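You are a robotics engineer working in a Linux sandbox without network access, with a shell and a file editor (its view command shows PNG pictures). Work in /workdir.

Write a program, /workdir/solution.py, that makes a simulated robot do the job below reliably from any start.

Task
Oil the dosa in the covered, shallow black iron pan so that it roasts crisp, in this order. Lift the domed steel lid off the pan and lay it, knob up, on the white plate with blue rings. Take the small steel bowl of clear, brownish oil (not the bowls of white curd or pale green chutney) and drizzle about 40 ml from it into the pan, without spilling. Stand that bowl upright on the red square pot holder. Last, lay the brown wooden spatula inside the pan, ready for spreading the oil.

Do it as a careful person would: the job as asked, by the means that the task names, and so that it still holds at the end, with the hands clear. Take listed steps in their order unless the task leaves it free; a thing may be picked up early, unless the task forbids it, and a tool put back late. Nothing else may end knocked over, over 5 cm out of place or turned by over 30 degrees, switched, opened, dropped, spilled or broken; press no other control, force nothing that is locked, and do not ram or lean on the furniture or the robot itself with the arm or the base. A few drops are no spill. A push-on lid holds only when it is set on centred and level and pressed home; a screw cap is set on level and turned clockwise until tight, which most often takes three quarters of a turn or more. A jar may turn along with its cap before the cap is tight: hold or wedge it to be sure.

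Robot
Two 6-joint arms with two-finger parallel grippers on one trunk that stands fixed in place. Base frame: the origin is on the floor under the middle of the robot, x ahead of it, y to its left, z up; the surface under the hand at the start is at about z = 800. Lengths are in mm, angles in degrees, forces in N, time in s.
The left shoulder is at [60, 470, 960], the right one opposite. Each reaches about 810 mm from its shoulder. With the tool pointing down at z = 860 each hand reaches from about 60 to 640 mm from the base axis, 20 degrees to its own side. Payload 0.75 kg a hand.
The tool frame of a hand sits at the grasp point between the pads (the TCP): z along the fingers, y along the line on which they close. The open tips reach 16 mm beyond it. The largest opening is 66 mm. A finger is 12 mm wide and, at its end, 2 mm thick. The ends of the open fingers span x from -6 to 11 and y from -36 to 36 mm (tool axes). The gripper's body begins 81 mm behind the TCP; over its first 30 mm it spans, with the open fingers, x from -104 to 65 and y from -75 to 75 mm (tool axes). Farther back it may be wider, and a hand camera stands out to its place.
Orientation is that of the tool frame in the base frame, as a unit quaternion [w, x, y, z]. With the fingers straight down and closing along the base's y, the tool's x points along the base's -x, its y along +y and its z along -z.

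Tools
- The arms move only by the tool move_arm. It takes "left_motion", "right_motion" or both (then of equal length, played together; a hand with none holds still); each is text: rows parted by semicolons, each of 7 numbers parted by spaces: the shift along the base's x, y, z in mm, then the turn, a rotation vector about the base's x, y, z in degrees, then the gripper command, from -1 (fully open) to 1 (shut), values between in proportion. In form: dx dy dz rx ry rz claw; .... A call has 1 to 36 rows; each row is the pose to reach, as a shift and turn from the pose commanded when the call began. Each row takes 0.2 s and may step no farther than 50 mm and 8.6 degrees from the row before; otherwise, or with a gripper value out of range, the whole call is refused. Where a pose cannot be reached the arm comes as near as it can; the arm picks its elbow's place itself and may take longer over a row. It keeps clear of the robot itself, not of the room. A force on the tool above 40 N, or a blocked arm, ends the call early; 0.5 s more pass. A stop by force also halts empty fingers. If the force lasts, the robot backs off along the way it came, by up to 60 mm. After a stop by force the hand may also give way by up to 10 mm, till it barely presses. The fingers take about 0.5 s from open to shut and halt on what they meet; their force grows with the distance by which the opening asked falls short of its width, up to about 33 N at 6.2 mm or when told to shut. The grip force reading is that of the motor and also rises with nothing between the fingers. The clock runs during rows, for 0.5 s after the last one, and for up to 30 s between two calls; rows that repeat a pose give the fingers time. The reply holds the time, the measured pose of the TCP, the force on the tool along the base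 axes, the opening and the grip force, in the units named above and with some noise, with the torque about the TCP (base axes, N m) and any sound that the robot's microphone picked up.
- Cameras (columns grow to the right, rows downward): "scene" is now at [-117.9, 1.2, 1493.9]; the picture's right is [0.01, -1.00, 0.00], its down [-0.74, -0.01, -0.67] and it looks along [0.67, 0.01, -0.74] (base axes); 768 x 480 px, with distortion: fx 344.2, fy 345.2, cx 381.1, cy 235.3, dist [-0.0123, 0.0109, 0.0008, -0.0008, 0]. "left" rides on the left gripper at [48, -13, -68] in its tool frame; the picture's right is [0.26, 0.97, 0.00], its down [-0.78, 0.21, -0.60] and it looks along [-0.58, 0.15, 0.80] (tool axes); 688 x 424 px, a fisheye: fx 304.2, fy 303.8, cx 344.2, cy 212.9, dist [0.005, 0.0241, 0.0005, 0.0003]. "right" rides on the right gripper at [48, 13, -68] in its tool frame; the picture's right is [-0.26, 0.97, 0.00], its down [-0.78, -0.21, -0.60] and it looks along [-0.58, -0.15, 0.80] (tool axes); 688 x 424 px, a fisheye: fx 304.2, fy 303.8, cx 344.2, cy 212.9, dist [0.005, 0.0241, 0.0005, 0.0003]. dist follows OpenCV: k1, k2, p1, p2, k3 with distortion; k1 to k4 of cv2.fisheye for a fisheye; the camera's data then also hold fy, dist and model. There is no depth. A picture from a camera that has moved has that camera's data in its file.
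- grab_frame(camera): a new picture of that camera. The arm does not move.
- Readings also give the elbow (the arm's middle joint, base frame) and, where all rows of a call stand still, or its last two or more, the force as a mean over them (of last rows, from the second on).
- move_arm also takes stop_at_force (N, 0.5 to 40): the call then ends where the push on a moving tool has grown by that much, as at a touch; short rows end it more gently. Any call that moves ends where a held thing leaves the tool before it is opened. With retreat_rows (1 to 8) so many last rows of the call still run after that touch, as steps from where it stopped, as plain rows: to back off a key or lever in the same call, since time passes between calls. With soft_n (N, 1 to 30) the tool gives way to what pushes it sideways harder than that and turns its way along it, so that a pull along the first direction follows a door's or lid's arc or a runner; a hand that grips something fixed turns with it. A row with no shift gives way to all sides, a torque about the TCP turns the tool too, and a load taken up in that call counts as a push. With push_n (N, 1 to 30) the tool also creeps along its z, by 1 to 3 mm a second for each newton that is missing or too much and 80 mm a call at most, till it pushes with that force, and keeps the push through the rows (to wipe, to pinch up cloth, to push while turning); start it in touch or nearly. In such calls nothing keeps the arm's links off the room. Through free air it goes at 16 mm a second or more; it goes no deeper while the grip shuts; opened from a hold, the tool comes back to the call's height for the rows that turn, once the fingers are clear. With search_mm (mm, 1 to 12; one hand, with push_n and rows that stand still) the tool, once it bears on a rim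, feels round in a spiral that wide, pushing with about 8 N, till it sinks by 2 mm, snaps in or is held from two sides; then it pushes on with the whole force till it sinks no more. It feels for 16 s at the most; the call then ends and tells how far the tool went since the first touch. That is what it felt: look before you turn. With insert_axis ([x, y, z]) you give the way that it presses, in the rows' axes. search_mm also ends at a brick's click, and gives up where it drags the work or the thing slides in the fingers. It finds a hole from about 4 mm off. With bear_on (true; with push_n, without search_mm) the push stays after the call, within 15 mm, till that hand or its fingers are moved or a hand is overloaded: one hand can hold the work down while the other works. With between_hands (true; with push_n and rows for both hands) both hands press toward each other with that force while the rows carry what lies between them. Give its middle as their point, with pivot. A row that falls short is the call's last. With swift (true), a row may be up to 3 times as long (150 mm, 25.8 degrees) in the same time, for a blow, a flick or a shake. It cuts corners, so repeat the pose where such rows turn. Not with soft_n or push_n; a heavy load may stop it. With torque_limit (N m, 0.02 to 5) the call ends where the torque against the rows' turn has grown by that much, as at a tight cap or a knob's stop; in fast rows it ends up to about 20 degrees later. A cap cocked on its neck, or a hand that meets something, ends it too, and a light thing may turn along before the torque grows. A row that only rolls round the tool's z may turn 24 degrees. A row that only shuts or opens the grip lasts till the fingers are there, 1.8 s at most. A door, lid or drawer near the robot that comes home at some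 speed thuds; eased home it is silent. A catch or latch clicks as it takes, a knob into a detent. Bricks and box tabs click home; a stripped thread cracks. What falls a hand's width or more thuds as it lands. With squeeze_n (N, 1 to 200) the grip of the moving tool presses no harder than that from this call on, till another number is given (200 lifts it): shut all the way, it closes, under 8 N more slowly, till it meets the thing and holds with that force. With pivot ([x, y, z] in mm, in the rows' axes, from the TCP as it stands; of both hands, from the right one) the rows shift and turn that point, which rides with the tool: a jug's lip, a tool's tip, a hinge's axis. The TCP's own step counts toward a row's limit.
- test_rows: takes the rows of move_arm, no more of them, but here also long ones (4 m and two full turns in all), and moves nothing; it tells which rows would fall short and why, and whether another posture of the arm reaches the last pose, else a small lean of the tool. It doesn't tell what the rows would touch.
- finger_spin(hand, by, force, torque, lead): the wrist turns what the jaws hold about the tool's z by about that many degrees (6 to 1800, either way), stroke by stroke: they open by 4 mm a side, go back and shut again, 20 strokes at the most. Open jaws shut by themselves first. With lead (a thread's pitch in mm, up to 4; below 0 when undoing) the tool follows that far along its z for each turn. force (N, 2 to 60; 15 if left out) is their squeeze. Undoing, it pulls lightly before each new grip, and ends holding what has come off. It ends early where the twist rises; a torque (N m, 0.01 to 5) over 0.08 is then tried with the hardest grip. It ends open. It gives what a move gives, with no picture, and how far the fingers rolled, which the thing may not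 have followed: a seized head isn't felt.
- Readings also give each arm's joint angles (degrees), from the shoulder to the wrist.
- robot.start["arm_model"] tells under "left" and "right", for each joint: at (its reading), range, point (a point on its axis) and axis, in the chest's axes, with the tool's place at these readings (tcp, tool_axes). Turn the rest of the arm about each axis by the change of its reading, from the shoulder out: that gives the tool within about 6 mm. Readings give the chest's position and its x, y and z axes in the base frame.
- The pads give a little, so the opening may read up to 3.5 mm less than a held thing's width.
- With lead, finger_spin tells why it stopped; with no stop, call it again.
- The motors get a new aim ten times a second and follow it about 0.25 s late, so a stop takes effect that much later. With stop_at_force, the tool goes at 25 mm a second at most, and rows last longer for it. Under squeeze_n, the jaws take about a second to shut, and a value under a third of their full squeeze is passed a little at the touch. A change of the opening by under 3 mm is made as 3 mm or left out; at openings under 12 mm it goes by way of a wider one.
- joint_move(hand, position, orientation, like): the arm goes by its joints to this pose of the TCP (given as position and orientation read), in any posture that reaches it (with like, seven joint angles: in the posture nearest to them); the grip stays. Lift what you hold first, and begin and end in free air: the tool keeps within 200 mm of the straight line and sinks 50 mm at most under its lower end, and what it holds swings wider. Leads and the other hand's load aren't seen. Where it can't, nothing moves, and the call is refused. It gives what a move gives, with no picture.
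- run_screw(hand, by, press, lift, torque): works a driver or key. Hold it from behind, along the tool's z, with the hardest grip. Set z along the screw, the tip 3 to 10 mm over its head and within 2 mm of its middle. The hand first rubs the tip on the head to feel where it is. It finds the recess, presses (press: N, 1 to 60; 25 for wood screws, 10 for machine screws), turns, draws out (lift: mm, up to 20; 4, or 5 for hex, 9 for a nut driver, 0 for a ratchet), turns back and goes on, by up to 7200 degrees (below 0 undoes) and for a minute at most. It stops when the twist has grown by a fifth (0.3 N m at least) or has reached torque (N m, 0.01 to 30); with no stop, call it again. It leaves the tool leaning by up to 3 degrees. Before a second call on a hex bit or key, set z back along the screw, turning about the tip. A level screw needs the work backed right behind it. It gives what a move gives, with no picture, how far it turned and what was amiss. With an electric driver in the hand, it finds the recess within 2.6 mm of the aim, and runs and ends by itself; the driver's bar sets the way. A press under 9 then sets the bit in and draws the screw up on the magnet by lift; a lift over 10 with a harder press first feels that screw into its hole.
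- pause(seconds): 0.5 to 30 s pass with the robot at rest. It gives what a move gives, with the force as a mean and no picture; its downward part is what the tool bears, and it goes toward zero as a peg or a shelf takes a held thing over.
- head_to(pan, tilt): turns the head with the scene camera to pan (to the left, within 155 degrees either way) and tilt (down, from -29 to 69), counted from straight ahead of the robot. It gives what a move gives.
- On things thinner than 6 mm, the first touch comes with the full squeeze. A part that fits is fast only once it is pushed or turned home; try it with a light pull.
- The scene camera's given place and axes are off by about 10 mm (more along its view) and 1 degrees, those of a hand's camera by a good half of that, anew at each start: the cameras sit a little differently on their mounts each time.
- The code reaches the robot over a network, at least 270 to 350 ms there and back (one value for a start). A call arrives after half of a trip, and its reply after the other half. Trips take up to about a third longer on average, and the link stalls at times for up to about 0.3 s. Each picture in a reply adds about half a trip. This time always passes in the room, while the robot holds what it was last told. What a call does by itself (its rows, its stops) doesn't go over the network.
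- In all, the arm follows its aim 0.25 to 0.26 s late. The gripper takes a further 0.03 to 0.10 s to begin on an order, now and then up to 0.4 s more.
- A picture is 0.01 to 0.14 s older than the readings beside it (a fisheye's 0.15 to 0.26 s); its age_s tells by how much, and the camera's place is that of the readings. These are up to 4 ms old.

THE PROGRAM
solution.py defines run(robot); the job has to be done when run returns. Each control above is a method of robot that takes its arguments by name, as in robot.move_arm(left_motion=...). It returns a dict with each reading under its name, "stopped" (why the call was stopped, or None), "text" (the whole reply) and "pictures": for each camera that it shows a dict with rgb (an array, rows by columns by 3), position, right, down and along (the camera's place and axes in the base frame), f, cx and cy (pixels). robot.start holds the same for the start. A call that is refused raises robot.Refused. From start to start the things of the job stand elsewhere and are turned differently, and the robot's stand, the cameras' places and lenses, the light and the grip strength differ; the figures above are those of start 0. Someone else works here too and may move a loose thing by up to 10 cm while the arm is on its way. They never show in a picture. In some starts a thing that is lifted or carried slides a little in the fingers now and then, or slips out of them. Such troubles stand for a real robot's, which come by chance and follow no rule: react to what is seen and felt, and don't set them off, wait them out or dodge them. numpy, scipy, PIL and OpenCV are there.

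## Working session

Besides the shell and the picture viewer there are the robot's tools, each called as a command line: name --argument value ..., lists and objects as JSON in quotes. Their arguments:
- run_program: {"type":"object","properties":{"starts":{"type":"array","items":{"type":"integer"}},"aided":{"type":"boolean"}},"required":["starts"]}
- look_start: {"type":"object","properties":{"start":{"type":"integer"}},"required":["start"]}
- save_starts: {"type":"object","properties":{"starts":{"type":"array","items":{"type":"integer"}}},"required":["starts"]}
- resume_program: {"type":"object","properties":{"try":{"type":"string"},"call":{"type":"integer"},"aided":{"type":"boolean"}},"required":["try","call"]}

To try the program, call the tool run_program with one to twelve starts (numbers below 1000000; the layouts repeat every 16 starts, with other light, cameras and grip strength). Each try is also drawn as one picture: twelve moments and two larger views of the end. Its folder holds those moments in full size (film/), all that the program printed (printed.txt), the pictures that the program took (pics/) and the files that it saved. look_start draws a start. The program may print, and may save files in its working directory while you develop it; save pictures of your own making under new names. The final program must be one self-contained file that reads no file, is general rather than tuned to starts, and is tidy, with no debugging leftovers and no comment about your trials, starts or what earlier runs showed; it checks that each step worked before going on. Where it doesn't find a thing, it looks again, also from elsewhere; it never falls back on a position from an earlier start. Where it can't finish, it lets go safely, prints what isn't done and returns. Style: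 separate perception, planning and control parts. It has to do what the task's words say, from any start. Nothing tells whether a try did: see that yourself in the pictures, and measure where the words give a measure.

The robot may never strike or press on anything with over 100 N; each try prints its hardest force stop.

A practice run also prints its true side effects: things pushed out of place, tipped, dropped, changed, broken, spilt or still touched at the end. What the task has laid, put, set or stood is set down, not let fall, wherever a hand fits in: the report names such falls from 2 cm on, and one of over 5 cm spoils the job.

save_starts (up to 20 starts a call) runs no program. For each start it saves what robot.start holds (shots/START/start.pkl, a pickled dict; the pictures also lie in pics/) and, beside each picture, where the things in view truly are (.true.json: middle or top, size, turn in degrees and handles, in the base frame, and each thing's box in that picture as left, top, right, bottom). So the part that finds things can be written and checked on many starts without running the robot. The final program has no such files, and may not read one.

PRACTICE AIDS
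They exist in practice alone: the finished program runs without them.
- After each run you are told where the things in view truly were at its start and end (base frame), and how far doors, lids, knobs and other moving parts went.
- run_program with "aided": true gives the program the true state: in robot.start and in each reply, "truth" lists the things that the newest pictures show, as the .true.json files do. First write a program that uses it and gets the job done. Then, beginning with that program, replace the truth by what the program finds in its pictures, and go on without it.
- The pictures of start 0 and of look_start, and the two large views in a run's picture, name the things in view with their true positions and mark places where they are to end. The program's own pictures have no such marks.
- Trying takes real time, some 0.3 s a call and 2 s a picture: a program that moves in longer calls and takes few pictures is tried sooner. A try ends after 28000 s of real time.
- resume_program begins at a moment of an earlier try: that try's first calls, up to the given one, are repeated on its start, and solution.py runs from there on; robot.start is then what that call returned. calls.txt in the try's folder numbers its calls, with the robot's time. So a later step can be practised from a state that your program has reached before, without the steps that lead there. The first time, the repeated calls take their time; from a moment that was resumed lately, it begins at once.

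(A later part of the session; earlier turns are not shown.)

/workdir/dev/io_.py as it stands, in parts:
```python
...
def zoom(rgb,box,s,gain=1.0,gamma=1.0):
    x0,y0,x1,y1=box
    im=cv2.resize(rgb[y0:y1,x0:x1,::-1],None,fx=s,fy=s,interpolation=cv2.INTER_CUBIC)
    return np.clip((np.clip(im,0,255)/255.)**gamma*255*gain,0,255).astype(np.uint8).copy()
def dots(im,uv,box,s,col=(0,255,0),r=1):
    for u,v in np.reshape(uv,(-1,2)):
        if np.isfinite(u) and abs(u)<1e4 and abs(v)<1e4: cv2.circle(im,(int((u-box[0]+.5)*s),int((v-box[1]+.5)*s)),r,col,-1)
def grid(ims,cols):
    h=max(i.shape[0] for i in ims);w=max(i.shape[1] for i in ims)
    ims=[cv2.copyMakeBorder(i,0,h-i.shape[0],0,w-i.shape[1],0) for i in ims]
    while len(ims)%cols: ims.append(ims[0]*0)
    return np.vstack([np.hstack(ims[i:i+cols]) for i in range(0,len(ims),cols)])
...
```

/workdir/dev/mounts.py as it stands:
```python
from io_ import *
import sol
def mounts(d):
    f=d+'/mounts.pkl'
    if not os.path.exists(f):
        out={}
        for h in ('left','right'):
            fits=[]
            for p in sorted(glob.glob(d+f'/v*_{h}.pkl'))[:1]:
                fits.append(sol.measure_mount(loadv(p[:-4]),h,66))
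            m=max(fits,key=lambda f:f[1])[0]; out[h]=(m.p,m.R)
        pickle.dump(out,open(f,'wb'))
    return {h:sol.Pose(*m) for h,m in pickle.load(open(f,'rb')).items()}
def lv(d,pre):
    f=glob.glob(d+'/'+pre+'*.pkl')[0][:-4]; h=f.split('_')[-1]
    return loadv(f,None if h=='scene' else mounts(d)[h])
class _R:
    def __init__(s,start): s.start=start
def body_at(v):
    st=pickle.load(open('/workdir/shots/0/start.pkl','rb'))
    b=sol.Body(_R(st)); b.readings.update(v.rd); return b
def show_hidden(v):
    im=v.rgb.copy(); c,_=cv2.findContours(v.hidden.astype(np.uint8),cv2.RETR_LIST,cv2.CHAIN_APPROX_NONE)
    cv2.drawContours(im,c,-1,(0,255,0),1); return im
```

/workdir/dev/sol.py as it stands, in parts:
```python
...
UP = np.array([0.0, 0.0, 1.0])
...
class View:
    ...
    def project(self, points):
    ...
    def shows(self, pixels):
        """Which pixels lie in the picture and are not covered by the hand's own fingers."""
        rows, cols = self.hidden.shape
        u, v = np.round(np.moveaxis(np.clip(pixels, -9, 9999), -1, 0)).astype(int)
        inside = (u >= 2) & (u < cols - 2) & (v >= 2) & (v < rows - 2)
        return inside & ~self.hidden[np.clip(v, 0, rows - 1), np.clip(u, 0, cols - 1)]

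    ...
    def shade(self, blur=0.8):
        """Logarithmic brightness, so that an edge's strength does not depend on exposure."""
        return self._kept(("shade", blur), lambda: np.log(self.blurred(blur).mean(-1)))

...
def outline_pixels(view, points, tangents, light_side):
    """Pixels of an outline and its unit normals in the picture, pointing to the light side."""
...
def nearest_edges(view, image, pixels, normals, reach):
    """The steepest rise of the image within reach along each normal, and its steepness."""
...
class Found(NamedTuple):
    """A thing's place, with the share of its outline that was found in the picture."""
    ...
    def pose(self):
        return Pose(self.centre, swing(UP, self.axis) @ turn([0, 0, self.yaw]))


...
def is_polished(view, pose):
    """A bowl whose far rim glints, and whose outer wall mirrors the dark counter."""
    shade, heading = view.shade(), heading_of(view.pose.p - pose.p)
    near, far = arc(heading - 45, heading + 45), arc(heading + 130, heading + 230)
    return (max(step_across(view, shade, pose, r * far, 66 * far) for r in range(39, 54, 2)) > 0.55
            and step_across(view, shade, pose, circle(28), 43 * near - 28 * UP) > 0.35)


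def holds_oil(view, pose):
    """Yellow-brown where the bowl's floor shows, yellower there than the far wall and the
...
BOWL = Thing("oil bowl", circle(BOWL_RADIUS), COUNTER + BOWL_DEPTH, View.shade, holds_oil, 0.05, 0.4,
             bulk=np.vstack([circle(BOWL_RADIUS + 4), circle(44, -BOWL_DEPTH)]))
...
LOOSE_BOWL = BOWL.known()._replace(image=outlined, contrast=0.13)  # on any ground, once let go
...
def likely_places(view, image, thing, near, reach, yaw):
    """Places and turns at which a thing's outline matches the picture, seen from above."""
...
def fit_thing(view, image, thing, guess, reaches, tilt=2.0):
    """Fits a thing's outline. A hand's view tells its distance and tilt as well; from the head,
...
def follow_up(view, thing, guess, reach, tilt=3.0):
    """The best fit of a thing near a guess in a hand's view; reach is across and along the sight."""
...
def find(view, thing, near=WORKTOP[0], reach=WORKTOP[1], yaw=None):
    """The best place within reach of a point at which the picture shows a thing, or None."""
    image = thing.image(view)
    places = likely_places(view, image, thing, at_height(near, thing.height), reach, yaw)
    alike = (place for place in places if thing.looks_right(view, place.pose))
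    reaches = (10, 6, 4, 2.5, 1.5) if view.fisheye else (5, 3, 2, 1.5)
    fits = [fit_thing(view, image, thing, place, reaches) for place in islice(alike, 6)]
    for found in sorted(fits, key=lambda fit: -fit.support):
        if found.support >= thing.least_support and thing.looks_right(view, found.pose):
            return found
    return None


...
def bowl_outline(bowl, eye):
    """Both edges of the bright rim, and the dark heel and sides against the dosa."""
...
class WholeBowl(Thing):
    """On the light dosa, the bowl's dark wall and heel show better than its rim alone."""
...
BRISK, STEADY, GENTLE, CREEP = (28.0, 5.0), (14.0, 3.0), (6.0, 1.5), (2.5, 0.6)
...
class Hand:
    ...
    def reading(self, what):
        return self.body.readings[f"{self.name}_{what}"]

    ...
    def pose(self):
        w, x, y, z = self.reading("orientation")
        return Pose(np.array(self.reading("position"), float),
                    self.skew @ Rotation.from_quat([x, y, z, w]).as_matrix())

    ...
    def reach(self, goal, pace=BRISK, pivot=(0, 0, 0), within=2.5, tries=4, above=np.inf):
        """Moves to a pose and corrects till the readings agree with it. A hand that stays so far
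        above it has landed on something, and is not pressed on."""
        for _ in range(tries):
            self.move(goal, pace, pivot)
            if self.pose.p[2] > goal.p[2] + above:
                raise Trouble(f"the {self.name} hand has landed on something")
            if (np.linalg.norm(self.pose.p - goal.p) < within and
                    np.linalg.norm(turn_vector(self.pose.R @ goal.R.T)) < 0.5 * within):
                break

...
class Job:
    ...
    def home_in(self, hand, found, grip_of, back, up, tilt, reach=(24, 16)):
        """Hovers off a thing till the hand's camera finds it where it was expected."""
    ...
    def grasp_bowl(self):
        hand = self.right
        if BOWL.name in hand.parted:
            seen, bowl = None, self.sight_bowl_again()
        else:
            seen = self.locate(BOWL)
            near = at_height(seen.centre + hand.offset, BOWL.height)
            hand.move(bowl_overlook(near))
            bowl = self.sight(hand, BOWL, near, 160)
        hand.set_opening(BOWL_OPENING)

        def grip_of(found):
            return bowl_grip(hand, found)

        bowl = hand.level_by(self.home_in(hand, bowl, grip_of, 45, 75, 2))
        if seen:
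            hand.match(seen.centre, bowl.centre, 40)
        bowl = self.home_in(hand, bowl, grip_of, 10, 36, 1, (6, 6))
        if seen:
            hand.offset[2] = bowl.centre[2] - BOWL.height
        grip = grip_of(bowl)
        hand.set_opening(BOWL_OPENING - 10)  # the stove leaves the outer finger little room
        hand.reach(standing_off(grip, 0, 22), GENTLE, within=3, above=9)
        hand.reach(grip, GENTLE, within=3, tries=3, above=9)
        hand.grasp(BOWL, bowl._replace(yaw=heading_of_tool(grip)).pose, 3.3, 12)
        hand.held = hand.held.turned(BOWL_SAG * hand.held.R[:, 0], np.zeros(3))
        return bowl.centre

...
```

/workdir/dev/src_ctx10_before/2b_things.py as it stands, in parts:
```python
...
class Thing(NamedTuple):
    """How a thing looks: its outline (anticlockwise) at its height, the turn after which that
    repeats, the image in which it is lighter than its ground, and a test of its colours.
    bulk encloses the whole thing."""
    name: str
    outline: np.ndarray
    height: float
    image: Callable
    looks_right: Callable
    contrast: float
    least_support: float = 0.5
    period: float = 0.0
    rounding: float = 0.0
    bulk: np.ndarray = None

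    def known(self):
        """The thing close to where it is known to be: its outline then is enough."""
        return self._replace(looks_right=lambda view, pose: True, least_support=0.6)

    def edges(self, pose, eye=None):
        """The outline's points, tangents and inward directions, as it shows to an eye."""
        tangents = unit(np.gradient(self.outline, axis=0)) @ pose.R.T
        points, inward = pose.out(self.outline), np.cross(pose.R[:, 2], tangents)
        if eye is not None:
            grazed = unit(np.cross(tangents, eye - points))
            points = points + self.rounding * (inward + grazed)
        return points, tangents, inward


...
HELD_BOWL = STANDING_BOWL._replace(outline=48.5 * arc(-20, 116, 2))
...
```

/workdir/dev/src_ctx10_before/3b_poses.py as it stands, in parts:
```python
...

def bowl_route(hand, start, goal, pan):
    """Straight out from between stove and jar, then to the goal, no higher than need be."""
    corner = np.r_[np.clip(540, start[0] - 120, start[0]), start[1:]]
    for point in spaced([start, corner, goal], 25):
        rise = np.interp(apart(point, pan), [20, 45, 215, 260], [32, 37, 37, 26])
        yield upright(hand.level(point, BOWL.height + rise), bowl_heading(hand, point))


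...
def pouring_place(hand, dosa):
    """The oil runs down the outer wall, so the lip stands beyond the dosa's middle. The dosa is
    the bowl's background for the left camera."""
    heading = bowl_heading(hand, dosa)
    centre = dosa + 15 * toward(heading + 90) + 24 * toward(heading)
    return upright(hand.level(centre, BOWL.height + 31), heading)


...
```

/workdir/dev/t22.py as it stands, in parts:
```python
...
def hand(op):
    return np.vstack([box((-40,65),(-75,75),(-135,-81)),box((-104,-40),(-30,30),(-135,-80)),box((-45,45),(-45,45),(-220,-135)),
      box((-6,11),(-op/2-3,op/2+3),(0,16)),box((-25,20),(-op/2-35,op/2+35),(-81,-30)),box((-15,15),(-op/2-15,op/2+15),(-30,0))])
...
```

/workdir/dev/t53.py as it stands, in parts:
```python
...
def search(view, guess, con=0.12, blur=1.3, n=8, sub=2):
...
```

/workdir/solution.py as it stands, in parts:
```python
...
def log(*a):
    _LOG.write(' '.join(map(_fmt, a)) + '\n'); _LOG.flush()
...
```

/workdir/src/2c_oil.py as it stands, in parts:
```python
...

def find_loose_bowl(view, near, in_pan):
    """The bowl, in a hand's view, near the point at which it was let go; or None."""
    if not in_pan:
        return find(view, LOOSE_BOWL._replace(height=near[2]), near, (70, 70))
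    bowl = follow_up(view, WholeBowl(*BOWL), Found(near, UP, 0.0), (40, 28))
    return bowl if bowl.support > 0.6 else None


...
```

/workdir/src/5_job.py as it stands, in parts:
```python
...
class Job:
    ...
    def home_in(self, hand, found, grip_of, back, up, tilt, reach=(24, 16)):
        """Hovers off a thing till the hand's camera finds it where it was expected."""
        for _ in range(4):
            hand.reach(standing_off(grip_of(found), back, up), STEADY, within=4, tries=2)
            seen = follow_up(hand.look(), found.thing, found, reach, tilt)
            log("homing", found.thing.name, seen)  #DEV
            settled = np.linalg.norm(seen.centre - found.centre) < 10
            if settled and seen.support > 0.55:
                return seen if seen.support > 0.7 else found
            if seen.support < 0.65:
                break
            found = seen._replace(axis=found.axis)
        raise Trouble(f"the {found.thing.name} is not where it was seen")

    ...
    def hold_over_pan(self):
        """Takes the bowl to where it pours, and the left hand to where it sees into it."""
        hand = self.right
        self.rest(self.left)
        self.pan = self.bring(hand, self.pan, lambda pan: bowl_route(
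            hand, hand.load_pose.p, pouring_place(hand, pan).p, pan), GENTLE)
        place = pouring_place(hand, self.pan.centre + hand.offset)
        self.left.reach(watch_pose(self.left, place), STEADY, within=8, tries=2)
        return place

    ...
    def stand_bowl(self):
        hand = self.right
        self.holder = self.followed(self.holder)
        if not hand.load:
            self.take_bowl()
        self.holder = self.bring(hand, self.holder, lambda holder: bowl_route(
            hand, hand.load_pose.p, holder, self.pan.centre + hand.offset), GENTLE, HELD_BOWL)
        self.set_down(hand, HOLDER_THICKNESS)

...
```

```bash
cd /workdir; cat > dev/t110.py <<'E'
from mounts import *
from sol import *
d='runs/036_start2000'; mounts(d); ims=[]
for n in (141,186,188):
    v=lv(d,'v%03d'%n)
    c=np.array([444,20,864.])
    f=follow_up(v,WholeBowl(*BOWL),Found(c,UP,0.),(24,16),2)
    P=bowl_outline(f,v.pose.p); px,nm=outline_pixels(v,*P); e,st=nearest_edges(v,v.shade(),px,nm,1.5)
    w=np.clip(st/0.05-0.3,0,1)*(np.abs(np.sum((px-e)*nm,1))<1.2)
    u=v.project(f.centre-20*UP).astype(int); h=140; box=(max(u[0]-h,0),max(u[1]-120,0),max(u[0]-h,0)+2*h,max(u[1]-120,0)+240)
    im=zoom(v.rgb,box,2,1,0.75); vis=v.shows(px)>0
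    dots(im,px[(w>.5)&vis],box,2,(0,255,0),1); dots(im,px[(w<=.5)&vis],box,2,(0,0,255),1); ims.append(im); print(f.support,f.centre)
cv2.imwrite('/tmp/m2.png',grid(ims,3))
E
PYTHONPATH=dev:$PYTHONPATH OMP_NUM_THREADS=1 python3 dev/t110.py
```

```text
0.6581841184381854 [444.7  21.5 864.4]
0.6796255893394595 [443.9  21.6 864.4]
0.6405781528405976 [444.   23.6 864.3]
```

View /tmp/m2.png

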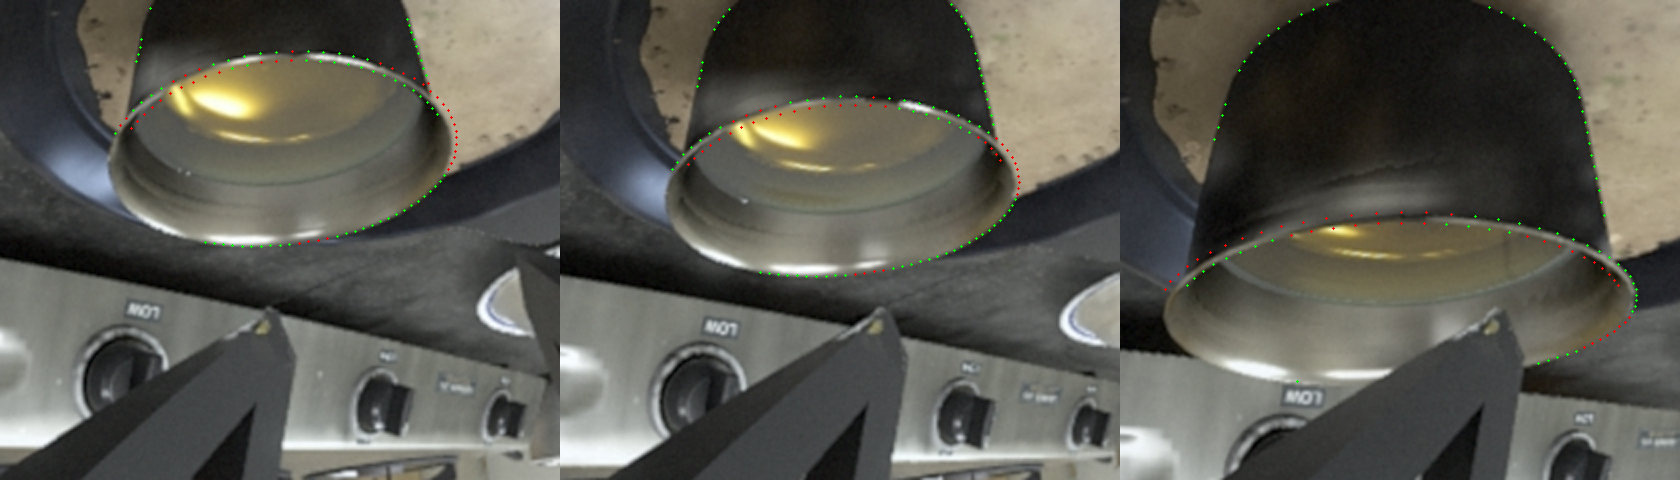

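```bash
cd /workdir; ls runs/036_start2001/pics | wc -l; ls runs/036_start2001/pics | tail -8; sed -n 272,280p runs/036_start2001/calls.txt | cut -c1-200; ls runs/036_start2001/v2[6-9]*png
```

```text
130
361_scene.json
361_scene.png
364_scene.json
364_scene.png
367_scene.json
367_scene.png
380_scene.json
380_scene.png
272 533.4 s move_arm
273 535.0 s move_arm
274 537.1 s move_arm
275 538.6 s move_arm
276 540.5 s move_arm
277 542.3 s move_arm
278 544.2 s move_arm
279 546.4 s move_arm
280 548.3 s move_arm
runs/036_start2001/v260_scene.png
runs/036_start2001/v262_right.png
runs/036_start2001/v265_right.png
runs/036_start2001/v267_right.png
runs/036_start2001/v269_right.png
runs/036_start2001/v283_scene.png
runs/036_start2001/v295_scene.png
runs/036_start2001/v296_scene.png
runs/036_start2001/v298_right.png
```

```bash
cd /workdir; python3 - <<'E'
import cv2,numpy as np
d='runs/036_start2001/'
a=cv2.imread(d+'v269_right.png'); b=cv2.imread(d+'v283_scene.png')[200:440,440:768]
b=cv2.resize(b,None,fx=424/240,fy=424/240,interpolation=cv2.INTER_CUBIC)
im=np.hstack([a,b]); im=(255*(im/255.)**0.75).astype(np.uint8); cv2.imwrite('/tmp/m2.png',im)
E
sed -n 415,424p runs/036_start2001/log.txt | cut -c1-150; grep -n "w [4-8]\.[0-9] 3" runs/036_start2001/log.txt | awk '{for(i=1;i<=NF;i++) if($i=="w") printf "%s:%s ", $2, $(i+1)}' | cut -c1-1800
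```

```text
  #290 move r 2 t 562.1 [365.2, -396.8, 869.6] hd 39.6 lean 48.2 yz -8.5 F [-1.7, 3.6, 14.4] w 5.1 33.2 q [-2, -5, 156, 117, 28, -156] 
  #291 move r 2 t 563.4 [365.2, -396.7, 869.6] hd 39.3 lean 48.3 yz -8.1 F [1.5, 0.6, 3.7] w 5.4 33.0 q [-2, -5, 156, 117, 28, -155] 
  #292 move r 3 t 565.3 [362.5, -397.8, 866.2] hd 38.8 lean 47.4 yz -7.5 F [3.0, -0.2, 2.3] w 39.3 0.0 q [-2, -5, 156, 117, 27, -154] 
  #293 move r 10 t 568.1 [360.8, -398.2, 914.6] hd 39.0 lean 47.0 yz -7.4 F [1.3, -1.5, -9.5] w 39.3 0.0 q [-2, -18, 153, 83, 24, -117] 
  #294 move r 11 t 571.2 [307.0, -458.1, 1121.6] hd 0.6 lean 21.2 yz 0.1 F [-8.6, 1.1, -10.8] w 66.0 0.1 q [4, -34, 111, -1, 82, 3] 
  #295 pic scene ('steel oil', [394.0, -420.0, 831.0], 0)
followed pot holder <[ 450.4 -542.4  807. ] tilt [-0.1  0. ] sup 1.00 yaw 3>
lies oil bowl <[ 403.8 -422.4  873. ] tilt [-0.1  0.1] sup 0.88 yaw 0> 128.7
  #296 pic scene ('steel oil', [394.0, -420.0, 831.0], 0)
followed pot holder <[ 450.3 -542.6  807. ] tilt [-0.1  0. ] sup 0.79 yaw 3>
#59:8.1 #60:6.6 #61:6.6 #62:6.6 #63:6.6 #64:6.6 #65:6.6 #66:6.6 #67:6.6 #68:6.6 #69:6.6 #70:6.6 #71:6.6 #72:6.6 #73:6.6 #74:6.6 #75:6.6 #76:6.6 #77:6.6 #78:6.6 #79:6.6 #80:6.6 #81:6.6 #82:6.6 #83:6.6 #84:6.6 #85:6.6 #86:6.6 #87:6.6 #105:6.3 #106:5.1 #107:5.1 #108:5.1 #109:5.1 #110:5.1 #111:5.1 #112:5.1 #117:5.1 #118:5.1 #119:5.1 #120:5.1 #123:5.1 #125:5.1 #126:5.1 #127:5.1 #128:5.1 #129:5.1 #130:5.1 #132:4.8 #133:4.8 #134:4.8 #135:4.8 #138:4.8 #140:4.8 #141:4.8 #142:4.8 #143:4.8 #144:4.8 #145:4.8 #147:4.8 #148:4.8 #149:4.8 #150:4.8 #154:4.8 #155:4.8 #156:4.8 #157:4.8 #158:4.8 #159:4.8 #160:4.8 #161:4.8 #162:4.8 #163:4.8 #164:4.8 #165:4.8 #166:4.8 #184:6.0 #185:4.8 #186:4.8 #187:4.8 #188:4.8 #189:4.8 #190:4.8 #191:4.8 #192:4.8 #193:4.8 #194:4.8 #195:4.8 #196:4.8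 #197:4.8 #198:4.8 #199:4.8 #200:4.8 #201:4.8 #202:4.8 #203:4.8 #204:4.8 #205:4.8 #206:4.8 #207:4.8 #208:4.8 #209:4.8 #210:4.8 #211:4.8 #212:4.5 #213:4.5 #214:4.8 #231:6.3 #232:5.1 #233:5.1 #234:5.1 #235:4.8 #236:4.8 #237:4.8 #238:4.8 #239:4.8 #240:4.8 #241:4.8 #242:4.8 #243:5.1 #244:4.8 #245:4.8 #246:4.8 #247:4.8 #248:4.8 #249:4.8 #250:4.8 #251:4.8 #252:4.8 #253:4.8 #254:4.8 #255:4.8 #256:5.1 #273:7.2 #274:6.0 #275:6.0 #276:6.0 #277:4.5 #278:4.5 #279:4.8 #280:4.8 #281:4.8 #282:4.5 #284:5.1 #285:5.1 #286:5.1 #287:5.4 #288:5.4 #289:5.4 #290:5.1 #291:5.4 #309:5.7 #310:4.5 #311:4.5 #312:4.5 #313:4.5 #314:4.5 #315:4.5 #316:4.5 #317:4.5 #318:4.5 #320:4.5 #321:4.5 #323:4.5 #324:4.5 #326:4.5 #327:4.5 #329:4.5 #330:4.5 #331:4.5 #332:4.5 #333:4.5 #334:4.5 #335:4.5 #336:4.5 #337:4.5 
```

View /tmp/m2.png

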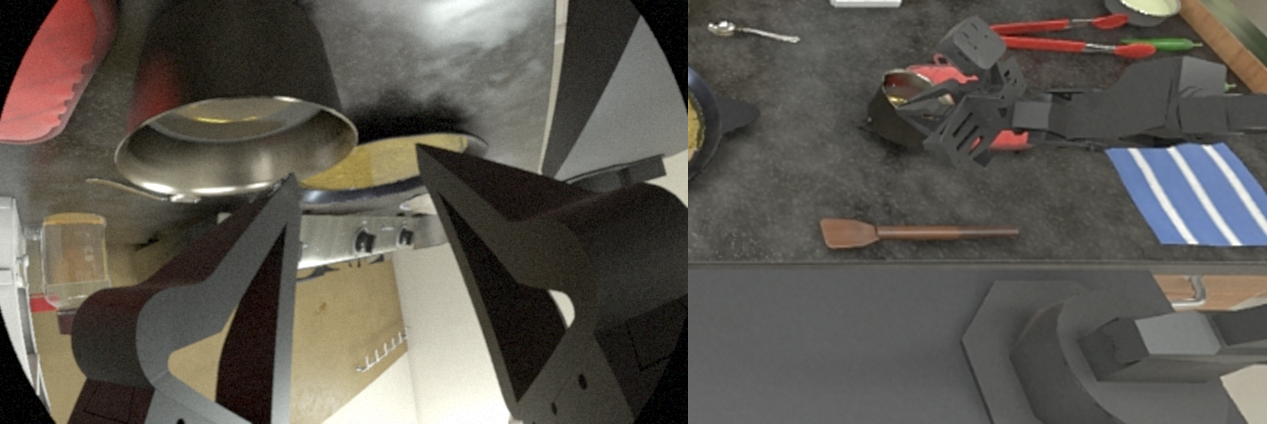

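```bash
cd /workdir; python3 - <<'E'
import sys; sys.path.insert(0,'dev'); from sub import sub
sub('2b_things.py','''    bulk: np.ndarray = None
''','''    bulk: np.ndarray = None
    sure_support: float = 0.7  # from here on, one close look tells its place
''')
sub('2c_oil.py','''    bowl = follow_up(view, WholeBowl(*BOWL), Found(near, UP, 0.0), (40, 28))
    return bowl if bowl.support > 0.6 else None
''','''    bowl = follow_up(view, BOWL_IN_PAN, Found(near, UP, 0.0), (40, 28))
    return bowl if bowl.support > BOWL_IN_PAN.sure_support else None
''')
sub('2c_oil.py','''def find_loose_bowl(''','''BOWL_IN_PAN = WholeBowl(*BOWL._replace(sure_support=0.6))


def find_loose_bowl(''')
sub('5_job.py','''            settled = np.linalg.norm(seen.centre - found.centre) < 10
            if settled and seen.support > 0.55:
                return seen if seen.support > 0.7 else found
            if seen.support < 0.65:
                break
''','''            doubt = found.thing.sure_support - seen.support
            if np.linalg.norm(seen.centre - found.centre) < 10 and doubt < 0.15:
                return seen if doubt < 0 else found
            if doubt > 0.05:
                break
''')
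sub('3b_poses.py','''def bowl_route(hand, start, goal, pan):
    """Straight out from between stove and jar, then to the goal, no higher than need be."""''','''def bowl_route(hand, start, goal, pan, lift):
    """Straight out from between stove and jar, then to the goal, by a lift above the counter and
    no higher over the pan than need be."""''')
sub('3b_poses.py','[32, 37, 37, 26])','[32, 37, 37, lift])')
sub('5_job.py','pouring_place(hand, pan).p, pan), GENTLE)','pouring_place(hand, pan).p, pan, 26), GENTLE)')
sub('5_job.py','holder, self.pan.centre + hand.offset), GENTLE, HELD_BOWL)','holder, self.pan.centre + hand.offset, 37), GENTLE, HELD_BOWL)')
E
dev/build.sh dev/e27.py
```

```text
(no output)
```

run_program --starts '[2000,2012]' --aided true

```text
start 2000: the program ran to its end; ended at 822 s after 403 calls; force stops 5, the hardest at 40 N; side effects: none; picture: runs/037_start2000/film.png
truly, at the start (base frame, mm): steel pan lid middle [450.0, 50.0, 852.0], turned -90.0 degrees; dinner plate middle [430.0, 370.0, 812.0], turned -90.0 degrees; steel oil bowl middle [738.0, -116.0, 831.0], turned -90.0 degrees; iron dosa pan middle [450.0, 50.0, 813.0], turned -90.0 degrees; pot holder middle [478.0, -285.0, 806.0], turned 89.0 degrees; wooden spatula middle [303.0, -297.0, 807.0], turned -121.0 degrees; oil spoon middle [615.0, -150.0, 807.0], turned 82.0 degrees; lid middle [771.0, -213.0, 940.0], turned -72.0 degrees; right burner knob middle [638.0, 75.0, 881.0], turned to 0.0 degrees (shut 0.0, open 170.0); oil jar middle [771.0, -213.0, 874.0], turned -72.0 degrees
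truly, at the end (base frame, mm): steel pan lid middle [433.0, 371.0, 851.0], turned -90.0 degrees; dinner plate middle [430.0, 370.0, 812.0], turned -90.0 degrees; steel oil bowl middle [495.0, -288.0, 841.0], turned -76.0 degrees; iron dosa pan middle [450.0, 50.0, 813.0], turned -90.0 degrees; pot holder middle [479.0, -286.0, 806.0], turned 89.0 degrees; wooden spatula middle [303.0, -297.0, 807.0], turned -121.0 degrees; iron turner middle [310.0, 541.0, 804.0], turned -90.0 degrees; dish cloth middle [353.0, -653.0, 801.0], its own corners [[274.0, -568.0, 801.0], [269.0, -727.0, 801.0], [428.0, -735.0, 801.0], [433.0, -575.0, 801.0]], 100% lying open; left burner knob middle [638.0, 533.0, 881.0], turned to 0.0 degrees (shut 0.0, open 170.0); middle burner knob middle [638.0, 307.0, 881.0], turned to 0.0 degrees (shut 0.0, open 170.0)
truly, parts that move: right burner knob turns from 0 (shut) to 170 (open) degrees: 0 at the start, 0 to 0 on the way, 0 at the end; left burner knob turns from 0 (shut) to 170 (open) degrees: 0 at the start, 0 to 0 on the way, 0 at the end; middle burner knob turns from 0 (shut) to 170 (open) degrees: 0 at the start, 0 to 0 on the way, 0 at the end; left pot cupboard door turns from 0 (shut) to 108 (open) degrees: 0 at the start, 0 to 0 on the way, 0 at the end; spice rack drawer slides from 0 (shut) to 70 (open) mm: 0 at the start, 0 to 0 on the way, 0 at the end
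Trouble: the oil bowl slipped out of the fingers.
Trouble: the right hand has landed on something.
Trouble: forced slip 1 at 90 from the pan, 267 from the holder.
Trouble: forced slip 2 at 46 from the pan, 295 from the holder.
Trouble: forced slip 3 at 144 from the pan, 197 from the holder.
Trouble: forced slip 4 at 258 from the pan, 88 from the holder.
True True 39 True

start 2012: the program ran to its end; ended at 498 s after 221 calls; force stops 0; side effects: none; picture: runs/037_start2012/film.png
truly, at the start (base frame, mm): steel pan lid middle [400.0, 0.0, 852.0], turned -90.0 degrees; dinner plate middle [380.0, 320.0, 812.0], turned -90.0 degrees; steel oil bowl middle [688.0, -166.0, 831.0], turned -90.0 degrees; iron dosa pan middle [400.0, 0.0, 813.0], turned -90.0 degrees; pot holder middle [440.0, -300.0, 806.0], turned -90.0 degrees; wooden spatula middle [269.0, -364.0, 807.0], turned -72.0 degrees; oil spoon middle [565.0, -200.0, 807.0], turned 82.0 degrees; right burner knob middle [588.0, 25.0, 881.0], turned to 0.0 degrees (shut 0.0, open 170.0); middle burner knob middle [588.0, 257.0, 881.0], turned to 0.0 degrees (shut 0.0, open 170.0); lid middle [721.0, -263.0, 940.0], turned -72.0 degrees; oil jar middle [721.0, -263.0, 874.0], turned -72.0 degrees; lid middle [786.0, -313.0, 913.0], turned -90.0 degrees; lid middle [765.0, -395.0, 957.0], turned 180.0 degrees; black pepper jar middle [780.0, -395.0, 1045.0], turned 180.0 degrees; turmeric jar middle [765.0, -395.0, 923.0], turned 180.0 degrees
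truly, at the end (base frame, mm): steel pan lid middle [383.0, 322.0, 851.0], turned -90.0 degrees; dinner plate middle [380.0, 320.0, 812.0], turned -90.0 degrees; steel oil bowl middle [392.0, -51.0, 837.0], turned -63.0 degrees; iron dosa pan middle [400.0, 0.0, 813.0], turned -90.0 degrees; pot holder middle [440.0, -300.0, 806.0], turned -90.0 degrees; wooden spatula middle [269.0, -364.0, 807.0], turned -72.0 degrees; iron turner middle [260.0, 491.0, 804.0], turned -90.0 degrees; left burner knob middle [588.0, 483.0, 881.0], turned to 0.0 degrees (shut 0.0, open 170.0); lid middle [690.0, -395.0, 1079.0], turned 180.0 degrees; dish cloth middle [303.0, -703.0, 801.0], its own corners [[224.0, -618.0, 801.0], [219.0, -777.0, 801.0], [378.0, -785.0, 801.0], [383.0, -625.0, 801.0]], 100% lying open; paprika jar middle [690.0, -395.0, 1045.0], turned 180.0 degrees; lid middle [685.0, -395.0, 957.0], turned 180.0 degrees; middle burner knob middle [588.0, 257.0, 881.0], turned to 0.0 degrees (shut 0.0, open 170.0); cinnamon jar middle [685.0, -395.0, 923.0], turned 180.0 degrees; tongs middle [564.0, -645.0, 815.0], turned -90.0 degrees
truly, parts that move: right burner knob turns from 0 (shut) to 170 (open) degrees: 0 at the start, 0 to 0 on the way, 0 at the end; middle burner knob turns from 0 (shut) to 170 (open) degrees: 0 at the start, 0 to 0 on the way, 0 at the end; left burner knob turns from 0 (shut) to 170 (open) degrees: 0 at the start, 0 to 0 on the way, 0 at the end
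Trouble: the oil bowl is not where it was seen.
Trouble: forced slip 1 at 91 from the pan, 245 from the holder.
Trouble: forced slip 2 at 46 from the pan, 258 from the holder.
Trouble: the oil bowl is not where it was seen.
Trouble: the oil bowl is not where it was seen.
Trouble: the oil bowl is not where it was seen.
Trouble: the oil bowl is not where it was seen.
Trouble: the oil bowl is not where it was seen.
Trouble: the oil bowl is not where it was seen.
Trouble: the oil bowl is not where it was seen.
True True 38 False
```

```bash
cd /workdir; grep -n "TROUBLE\|sighted oil\|homing oil\|MOVED\|located oil" runs/037_start2012/log.txt | cut -c1-130 | head -48; echo; grep -n -B14 "TROUBLE the right hand has landed" runs/037_start2000/log.txt | cut -c1-150;  grep -n -B6 "TROUBLE the oil bowl slipped" runs/037_start2000/log.txt | cut -c1-150
```

```text
57:located oil bowl <[ 675.1 -166.2  861. ] tilt [-0.2  0. ] sup 0.75 yaw 0>
60:sighted oil bowl None
61:TROUBLE the oil bowl is not where it was seen
66:located oil bowl <[ 675.2 -166.4  861. ] tilt [-0.2  0. ] sup 0.73 yaw 0>
69:sighted oil bowl <[ 685.9 -155.4  876.3] tilt [-2.6 -4.2] sup 0.89 yaw 0>
73:homing oil bowl <[ 689.5 -182.8  869.1] tilt [0.5 1.3] sup 1.00 yaw 0>
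76:homing oil bowl <[ 690.3 -182.6  869.6] tilt [0.4 1.3] sup 0.95 yaw 0>
79:homing oil bowl <[ 690.7 -177.9  869.8] tilt [ 0.2 -0.2] sup 0.87 yaw 0>
83:MOVED 60 steel oil bowl [688.0, -166.0, 831.0] [680.0, -166.0, 831.0] -90.0 -98.0
107:TROUBLE forced slip 1 at 91 from the pan, 245 from the holder
136:sighted oil bowl <[398.2 -23.9 867.8] tilt [ 3.1 -0.9] sup 0.82 yaw 0>
140:homing oil bowl <[433.5 -41.5 877.3] tilt [-2.1  1.5] sup 0.82 yaw 0>
143:homing oil bowl <[435.1 -40.8 876.4] tilt [-1.9  1.4] sup 0.73 yaw 0>
146:homing oil bowl <[430.9 -39.3 874.5] tilt [0.3 0.5] sup 0.70 yaw 0>
238:TROUBLE forced slip 2 at 46 from the pan, 258 from the holder
260:sighted oil bowl <[370.5 -42.2 869. ] tilt [ 1.9 -1.4] sup 0.75 yaw 0>
264:homing oil bowl <[363.2 -55.3 851.5] tilt [ 0.4 -0.8] sup 0.32 yaw 0>
265:TROUBLE the oil bowl is not where it was seen
271:sighted oil bowl <[377.  -47.  871.7] tilt [-0.1 -0.3] sup 0.71 yaw 0>
275:homing oil bowl <[360.7 -62.9 859.9] tilt [-5.8 -3.1] sup 0.37 yaw 0>
276:TROUBLE the oil bowl is not where it was seen
282:sighted oil bowl <[376.3 -48.  870.9] tilt [0.2 0. ] sup 0.75 yaw 0>
286:homing oil bowl <[359.9 -63.3 857.8] tilt [-4.5 -6. ] sup 0.39 yaw 0>
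287:TROUBLE the oil bowl is not where it was seen
293:sighted oil bowl <[377.1 -47.8 871.3] tilt [0.1 0. ] sup 0.76 yaw 0>
297:homing oil bowl <[359.9 -65.8 858.7] tilt [-4.6 -6. ] sup 0.38 yaw 0>
298:TROUBLE the oil bowl is not where it was seen
304:sighted oil bowl <[377.1 -47.6 871.7] tilt [-0.1  0.2] sup 0.75 yaw 0>
308:homing oil bowl <[359.2 -65.6 860.2] tilt [-6.3 -5.3] sup 0.40 yaw 0>
309:TROUBLE the oil bowl is not where it was seen
315:sighted oil bowl <[377.1 -47.  871.5] tilt [ 0.1 -0.1] sup 0.75 yaw 0>
319:homing oil bowl <[402.4 -61.2 874.9] tilt [-2.6  1.9] sup 0.42 yaw 0>
320:TROUBLE the oil bowl is not where it was seen
326:sighted oil bowl <[376.9 -47.5 871.4] tilt [ 0.  -0.2] sup 0.75 yaw 0>
330:homing oil bowl <[360.1 -66.7 859. ] tilt [-4.2 -6.2] sup 0.38 yaw 0>
331:TROUBLE the oil bowl is not where it was seen

109-  #82 pic right ('steel oil', [734.0, -105.0, 831.0], 0)
110-homing oil bowl <[721.2 -92.  854.6] tilt [ 2.3 -1. ] sup 0.95 yaw 0>
111-  #83 move r 3 t 168.2 [653.3, -92.4, 929.9] hd 45.3 lean 57.7 yz -3.3 F [3.1, -0.4, 5.3] w 39.5 0.0 q [29, 45, 64, 40, 19, -50] 
112-  #84 pic right ('steel oil', [734.0, -105.0, 831.0], 0)
113-homing oil bowl <[720.  -90.2 853.8] tilt [ 2.6 -1. ] sup 0.93 yaw 0>
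114-  #85 move r 5 t 171.3 [681.7, -69.3, 891.8] hd 44.9 lean 59.8 yz -0.9 F [-23.4, -8.9, 5.5] w 39.5 0.1 q [29, 57, 50, 42, 20, -49] 
115-  #86 pic right ('steel oil', [734.0, -105.0, 831.0], 0)
116-homing oil bowl <[724.6 -90.4 856.4] tilt [0.2 0.1] sup 0.92 yaw 0>
117-  #87 move r 3 t 173.9 [681.8, -69.2, 891.6] hd 44.9 lean 59.8 yz -0.9 F [-22.8, -10.5, 5.0] w 29.6 0.0 q [29, 57, 49, 42, 20, -49] 
118-  #88 move r 4 t 175.6 [693.0, -62.0, 878.1] hd 44.8 lean 60.4 yz -0.3 F [-25.5, -11.2, 5.3] w 29.6 0.0 q [29, 62, 42, 39, 21, -45] 
119-  #89 move r 2 t 176.9 [689.9, -60.6, 873.3] hd 45.2 lean 60.0 yz -0.1 F [14.4, 5.8, -8.8] w 29.6 0.0 q [30, 62, 43, 40, 21, -46] 
120-  #90 move r 3 t 178.4 [690.0, -61.1, 873.3] hd 45.0 lean 59.8 yz -0.6 F [8.8, 3.9, -7.8] w 29.6 0.0 q [30, 62, 43, 39, 21, -45] 
121-  #91 move r 3 t 179.9 [690.6, -59.9, 880.2] hd 45.2 lean 60.5 yz -0.8 F [12.8, 5.8, -9.4] w 29.6 0.0 q [30, 61, 43, 40, 21, -46] 
122-  #92 move r 5 t 181.8 [689.1, -61.3, 870.2] hd 44.9 lean 61.8 yz -0.6 F [-0.9, -1.9, 3.3] w 29.6 0.0 q [30, 61, 46, 48, 18, -54] 
123:TROUBLE the right hand has landed on something
82-  #60 move r 3 t 119.1 [694.1, -71.9, 868.0] hd 45.3 lean 60.1 yz -7.9 F [29.8, 9.3, -11.3] w 4.6 32.7 q [30, 61, 46, 36, 16, -50] 
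83-  # TILT 61 9
84-  #61 move r 2 t 120.4 [693.8, -71.2, 869.2] hd 45.3 lean 60.4 yz -7.5 F [27.3, 12.2, -14.7] w 4.6 33.5 q [30, 61, 46, 38, 16, -51] 
85-  #62 move r 5 t 122.3 [695.8, -73.1, 878.7] hd 45.0 lean 59.5 yz -7.1 F [2.9, 1.1, -13.9] w 4.6 32.8 q [29, 60, 44, 32, 19, -45] 
86-  # TILT 63 0
87-  #63 move r 3 t 123.4 [696.5, -72.1, 892.2] hd 45.0 lean 60.9 yz -7.6 F [-10.5, -4.6, -0.8] w 0.0 26.3 q [29, 59, 45, 33, 18, -46] stopped in row 
88:TROUBLE the oil bowl slipped out of the fingers
```

```bash
cd /workdir; sed -n 55,72p runs/037_start2012/log.txt | cut -c1-150; cat > dev/t111.py <<'E'
from mounts import *
from sol import *
d='runs/037_start2012'; mounts(d); ims=[]
fs=sorted(glob.glob(d+'/v04[0-9]_right.png')+glob.glob(d+'/v05[0-2]_right.png'))[:2]
for f in fs:
    v=lv(d,os.path.basename(f)[:4]); near=np.array([690,-170,861.])
    image=BOWL.image(v); places=likely_places(v,image,BOWL,near,(160,160),None)
    print(f)
    for p in places[:6]:
        ft=fit_thing(v,image,BOWL,p,(10,6,4,2.5,1.5))
        print(p.centre.round(),round(float(p.support),2),holds_oil(v,p.pose),is_polished(v,p.pose),'fit',ft.centre.round(),round(ft.support,2),holds_oil(v,ft.pose),is_polished(v,ft.pose))
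    ims.append((255*(v.rgb[...,::-1]/255.)**0.75).astype(np.uint8) if v.rgb.dtype==np.uint8 else cv2.imread(f))
cv2.imwrite('/tmp/m2.png',np.hstack([cv2.imread(f) for f in fs]))
E
PYTHONPATH=dev:$PYTHONPATH OMP_NUM_THREADS=1 python3 dev/t111.py
```

```text
located pan with the dosa <[389.5   1.  806. ] tilt [-0.  -0.1] sup 0.83 yaw 0>
  #42 pic scene ('steel oil', [688.0, -166.0, 831.0], 0)
located oil bowl <[ 675.1 -166.2  861. ] tilt [-0.2  0. ] sup 0.75 yaw 0>
  #43 move r 14 t 87.1 [556.9, -227.1, 1022.1] hd 34.9 lean 24.7 yz -0.1 F [-17.3, -9.1, -6.5] w 66.1 0.0 q [25, 23, 69, 4, 64, -12] 
  #44 pic right ('steel oil', [688.0, -166.0, 831.0], 0)
sighted oil bowl None
TROUBLE the oil bowl is not where it was seen
  #45 move r 14 t 91.3 [299.0, -458.4, 1126.0] hd 0.2 lean 20.7 yz 0.1 F [9.6, 1.8, 7.0] w 66.1 0.1 q [4, -35, 111, -1, 83, 3] 
  #46 pic scene ('steel oil', [688.0, -166.0, 831.0], 0)
followed pan with the dosa <[389.5   1.1 806. ] tilt [-0.  -0.1] sup 0.83 yaw 0>
  #47 pic scene ('steel oil', [688.0, -166.0, 831.0], 0)
located oil bowl <[ 675.2 -166.4  861. ] tilt [-0.2  0. ] sup 0.73 yaw 0>
  #48 move r 14 t 97.0 [555.6, -226.5, 1015.0] hd 34.8 lean 24.2 yz 0.0 F [-16.8, -8.2, -5.6] w 66.1 0.0 q [25, 23, 70, 5, 63, -11] 
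  #49 pic right ('steel oil', [688.0, -166.0, 831.0], 0)
sighted oil bowl <[ 685.9 -155.4  876.3] tilt [-2.6 -4.2] sup 0.89 yaw 0>
  #50 move r 3 t 99.5 [555.0, -225.2, 1015.1] hd 35.3 lean 24.0 yz 0.3 F [-6.7, -4.0, -0.3] w 40.0 0.0 q [25, 23, 70, 5, 64, -12] 
  #51 move r 11 t 102.5 [613.4, -170.0, 930.9] hd 44.9 lean 50.0 yz 1.5 F [2.7, 1.2, 5.2] w 40.0 0.0 q [23, 32, 81, 45, 25, -56] 
  #52 pic right ('steel oil', [688.0, -166.0, 831.0], 0)
runs/037_start2012/v044_right.png
[ 714. -140.  861.] 0.7 False False fit [ 686. -154.  876.] 0.89 True True
[624. -12. 861.] 0.66 False False fit [623.  -7. 860.] 0.2 False False
[ 532. -134.  861.] 0.62 False False fit [ 526. -144.  872.] 0.27 False False
[624. -52. 861.] 0.58 False False fit [624. -48. 857.] 0.24 False False
[646. -52. 861.] 0.46 False False fit [650. -50. 858.] 0.22 False False
[ 556. -186.  861.] 0.46 False False fit [ 556. -187.  866.] 0.22 False False
runs/037_start2012/v049_right.png
[ 714. -140.  861.] 0.72 True True fit [ 686. -155.  876.] 0.9 True True
[624. -12. 861.] 0.68 False False fit [624.  -3. 854.] 0.22 False False
[624. -52. 861.] 0.64 False False fit [623. -52. 861.] 0.3 False False
[ 530. -136.  861.] 0.62 False False fit [ 529. -140.  867.] 0.2 False False
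[ 792. -252.  861.] 0.56 False False fit [ 777. -247.  870.] 0.37 False False
[ 782. -238.  861.] 0.54 False False fit [ 795. -242.  855.] 0.41 False False
```

View /tmp/m2.png

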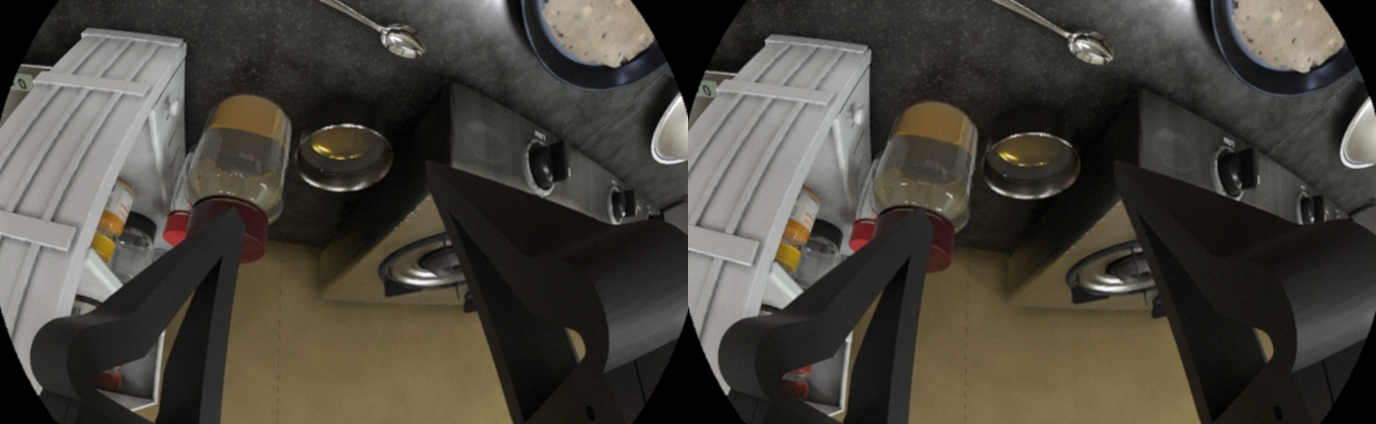

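```bash
cd /workdir; python3 - <<'E'
import sys; sys.path.insert(0,'dev'); from sub import sub
sub('2b_things.py','''    """The best place within reach of a point at which the picture shows a thing, or None."""
''','''    """The best place within reach of a point at which the picture shows a thing, or None. A hand's
    tilt distorts the view from above, so there the likeliest places are fitted untested."""
''')
sub('2b_things.py','''    alike = (place for place in places if thing.looks_right(view, place.pose))
''','''    alike = (place for rank, place in enumerate(places)
             if (view.fisheye and rank < 2) or thing.looks_right(view, place.pose))
''')
sub('5_job.py','self.home_in(hand, bowl, grip_of, 45, 75, 2))','self.home_in(hand, bowl, grip_of, 45, 75, 2, (48, 28)))')
sub('4_control.py','''        """Moves to a pose and corrects till the readings agree with it. A hand that stays so far
        above it has landed on something, and is not pressed on."""''','''        """Moves to a pose and corrects till the readings agree with it. A hand that is held up so
        far above it has landed on something, and is not pressed on."""''')
sub('4_control.py','''            if self.pose.p[2] > goal.p[2] + above:''','''            if self.pose.p[2] > goal.p[2] + above and self.reading("ft_force")[2] > 10:''')
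E
dev/build.sh final; cp dev/final_a.py solution.py
cat > dev/t112.py <<'E'
from mounts import *
import re
from sol import *
from multiprocessing import Pool
def P(l): return np.array(re.search(r'<\[(.*?)\]',l).group(1).split(),float)
J=[]
for f in sorted(glob.glob('runs/02[4-9]*/log.txt')+glob.glob('runs/03*/log.txt')):
    d=f[:-8]; L=open(f).read().split('\n'); last=None; parted=False
    for i,l in enumerate(L):
        if l.startswith('sighted oil bowl <'): last=P(l)
        if l.startswith('homing oil bowl') and last is not None:
            m=re.search(r"#(\d+) pic right(?: \('steel oil', \[(.*?)\])?",L[i-1])
            z=float(m.group(2).split(',')[2]) if m.group(2) else 831
            J.append((d,int(m.group(1)),last,P(l),float(re.search(r'sup (\S+)',l).group(1)),'P' if abs(z-837)<1.5 else 'L' if parted else 'B')); last=None; parted=True
def job(j):
    d,n,g,old,sup,k=j; v=lv(d,'v%03d'%n); th={'P':BOWL_IN_PAN,'L':LOOSE_BOWL,'B':BOWL}[k]
    a=follow_up(v,th,Found(old,UP,0.),(24,16),2); b=follow_up(v,th,Found(g,UP,0.),(48,28),2)
    return '%s %3d %s old %.2f now %.2f wide %.2f diff %.1f jump %.0f'%(d[5:],n,k,sup,a.support,b.support,np.linalg.norm(a.centre-b.centre),np.linalg.norm(b.centre-g)), np.linalg.norm(a.centre-b.centre)>3 or b.support<0.6
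if __name__=='__main__':
    for d in {j[0] for j in J}: mounts(d)
    with Pool(2) as p: R=p.map(job,J,2)
    print(len(R)); print('\n'.join(r for r,bad in R if bad))
E
time PYTHONPATH=dev:$PYTHONPATH OMP_NUM_THREADS=1 python3 dev/t112.py
```

```text
85
024_start51  47 B old 0.97 now 0.59 wide 0.61 diff 32.5 jump 18
024_start59 113 P old 0.87 now 0.29 wide 0.28 diff 10.2 jump 18
031_start1007  50 B old 0.96 now 0.59 wide 0.64 diff 43.6 jump 31
034_start2000 244 L old 0.65 now 0.57 wide 0.68 diff 19.6 jump 21
034_start2000 252 L old 0.62 now 0.60 wide 0.61 diff 3.6 jump 16
034_start2000 260 L old 0.65 now 0.67 wide 0.60 diff 37.6 jump 47
035_start2001 228 P old 0.49 now 0.47 wide 0.70 diff 20.9 jump 27
037_start2012 178 P old 0.32 now 0.25 wide 0.78 diff 54.4 jump 38
037_start2012 185 P old 0.37 now 0.41 wide 0.76 diff 45.7 jump 29
037_start2012 192 P old 0.39 now 0.36 wide 0.76 diff 50.4 jump 30
037_start2012 199 P old 0.38 now 0.39 wide 0.78 diff 47.5 jump 29
037_start2012 206 P old 0.40 now 0.33 wide 0.76 diff 42.5 jump 29
037_start2012 220 P old 0.38 now 0.38 wide 0.79 diff 51.9 jump 29
real	1m7.389s
user	2m6.978s
sys	0m3.199s
```

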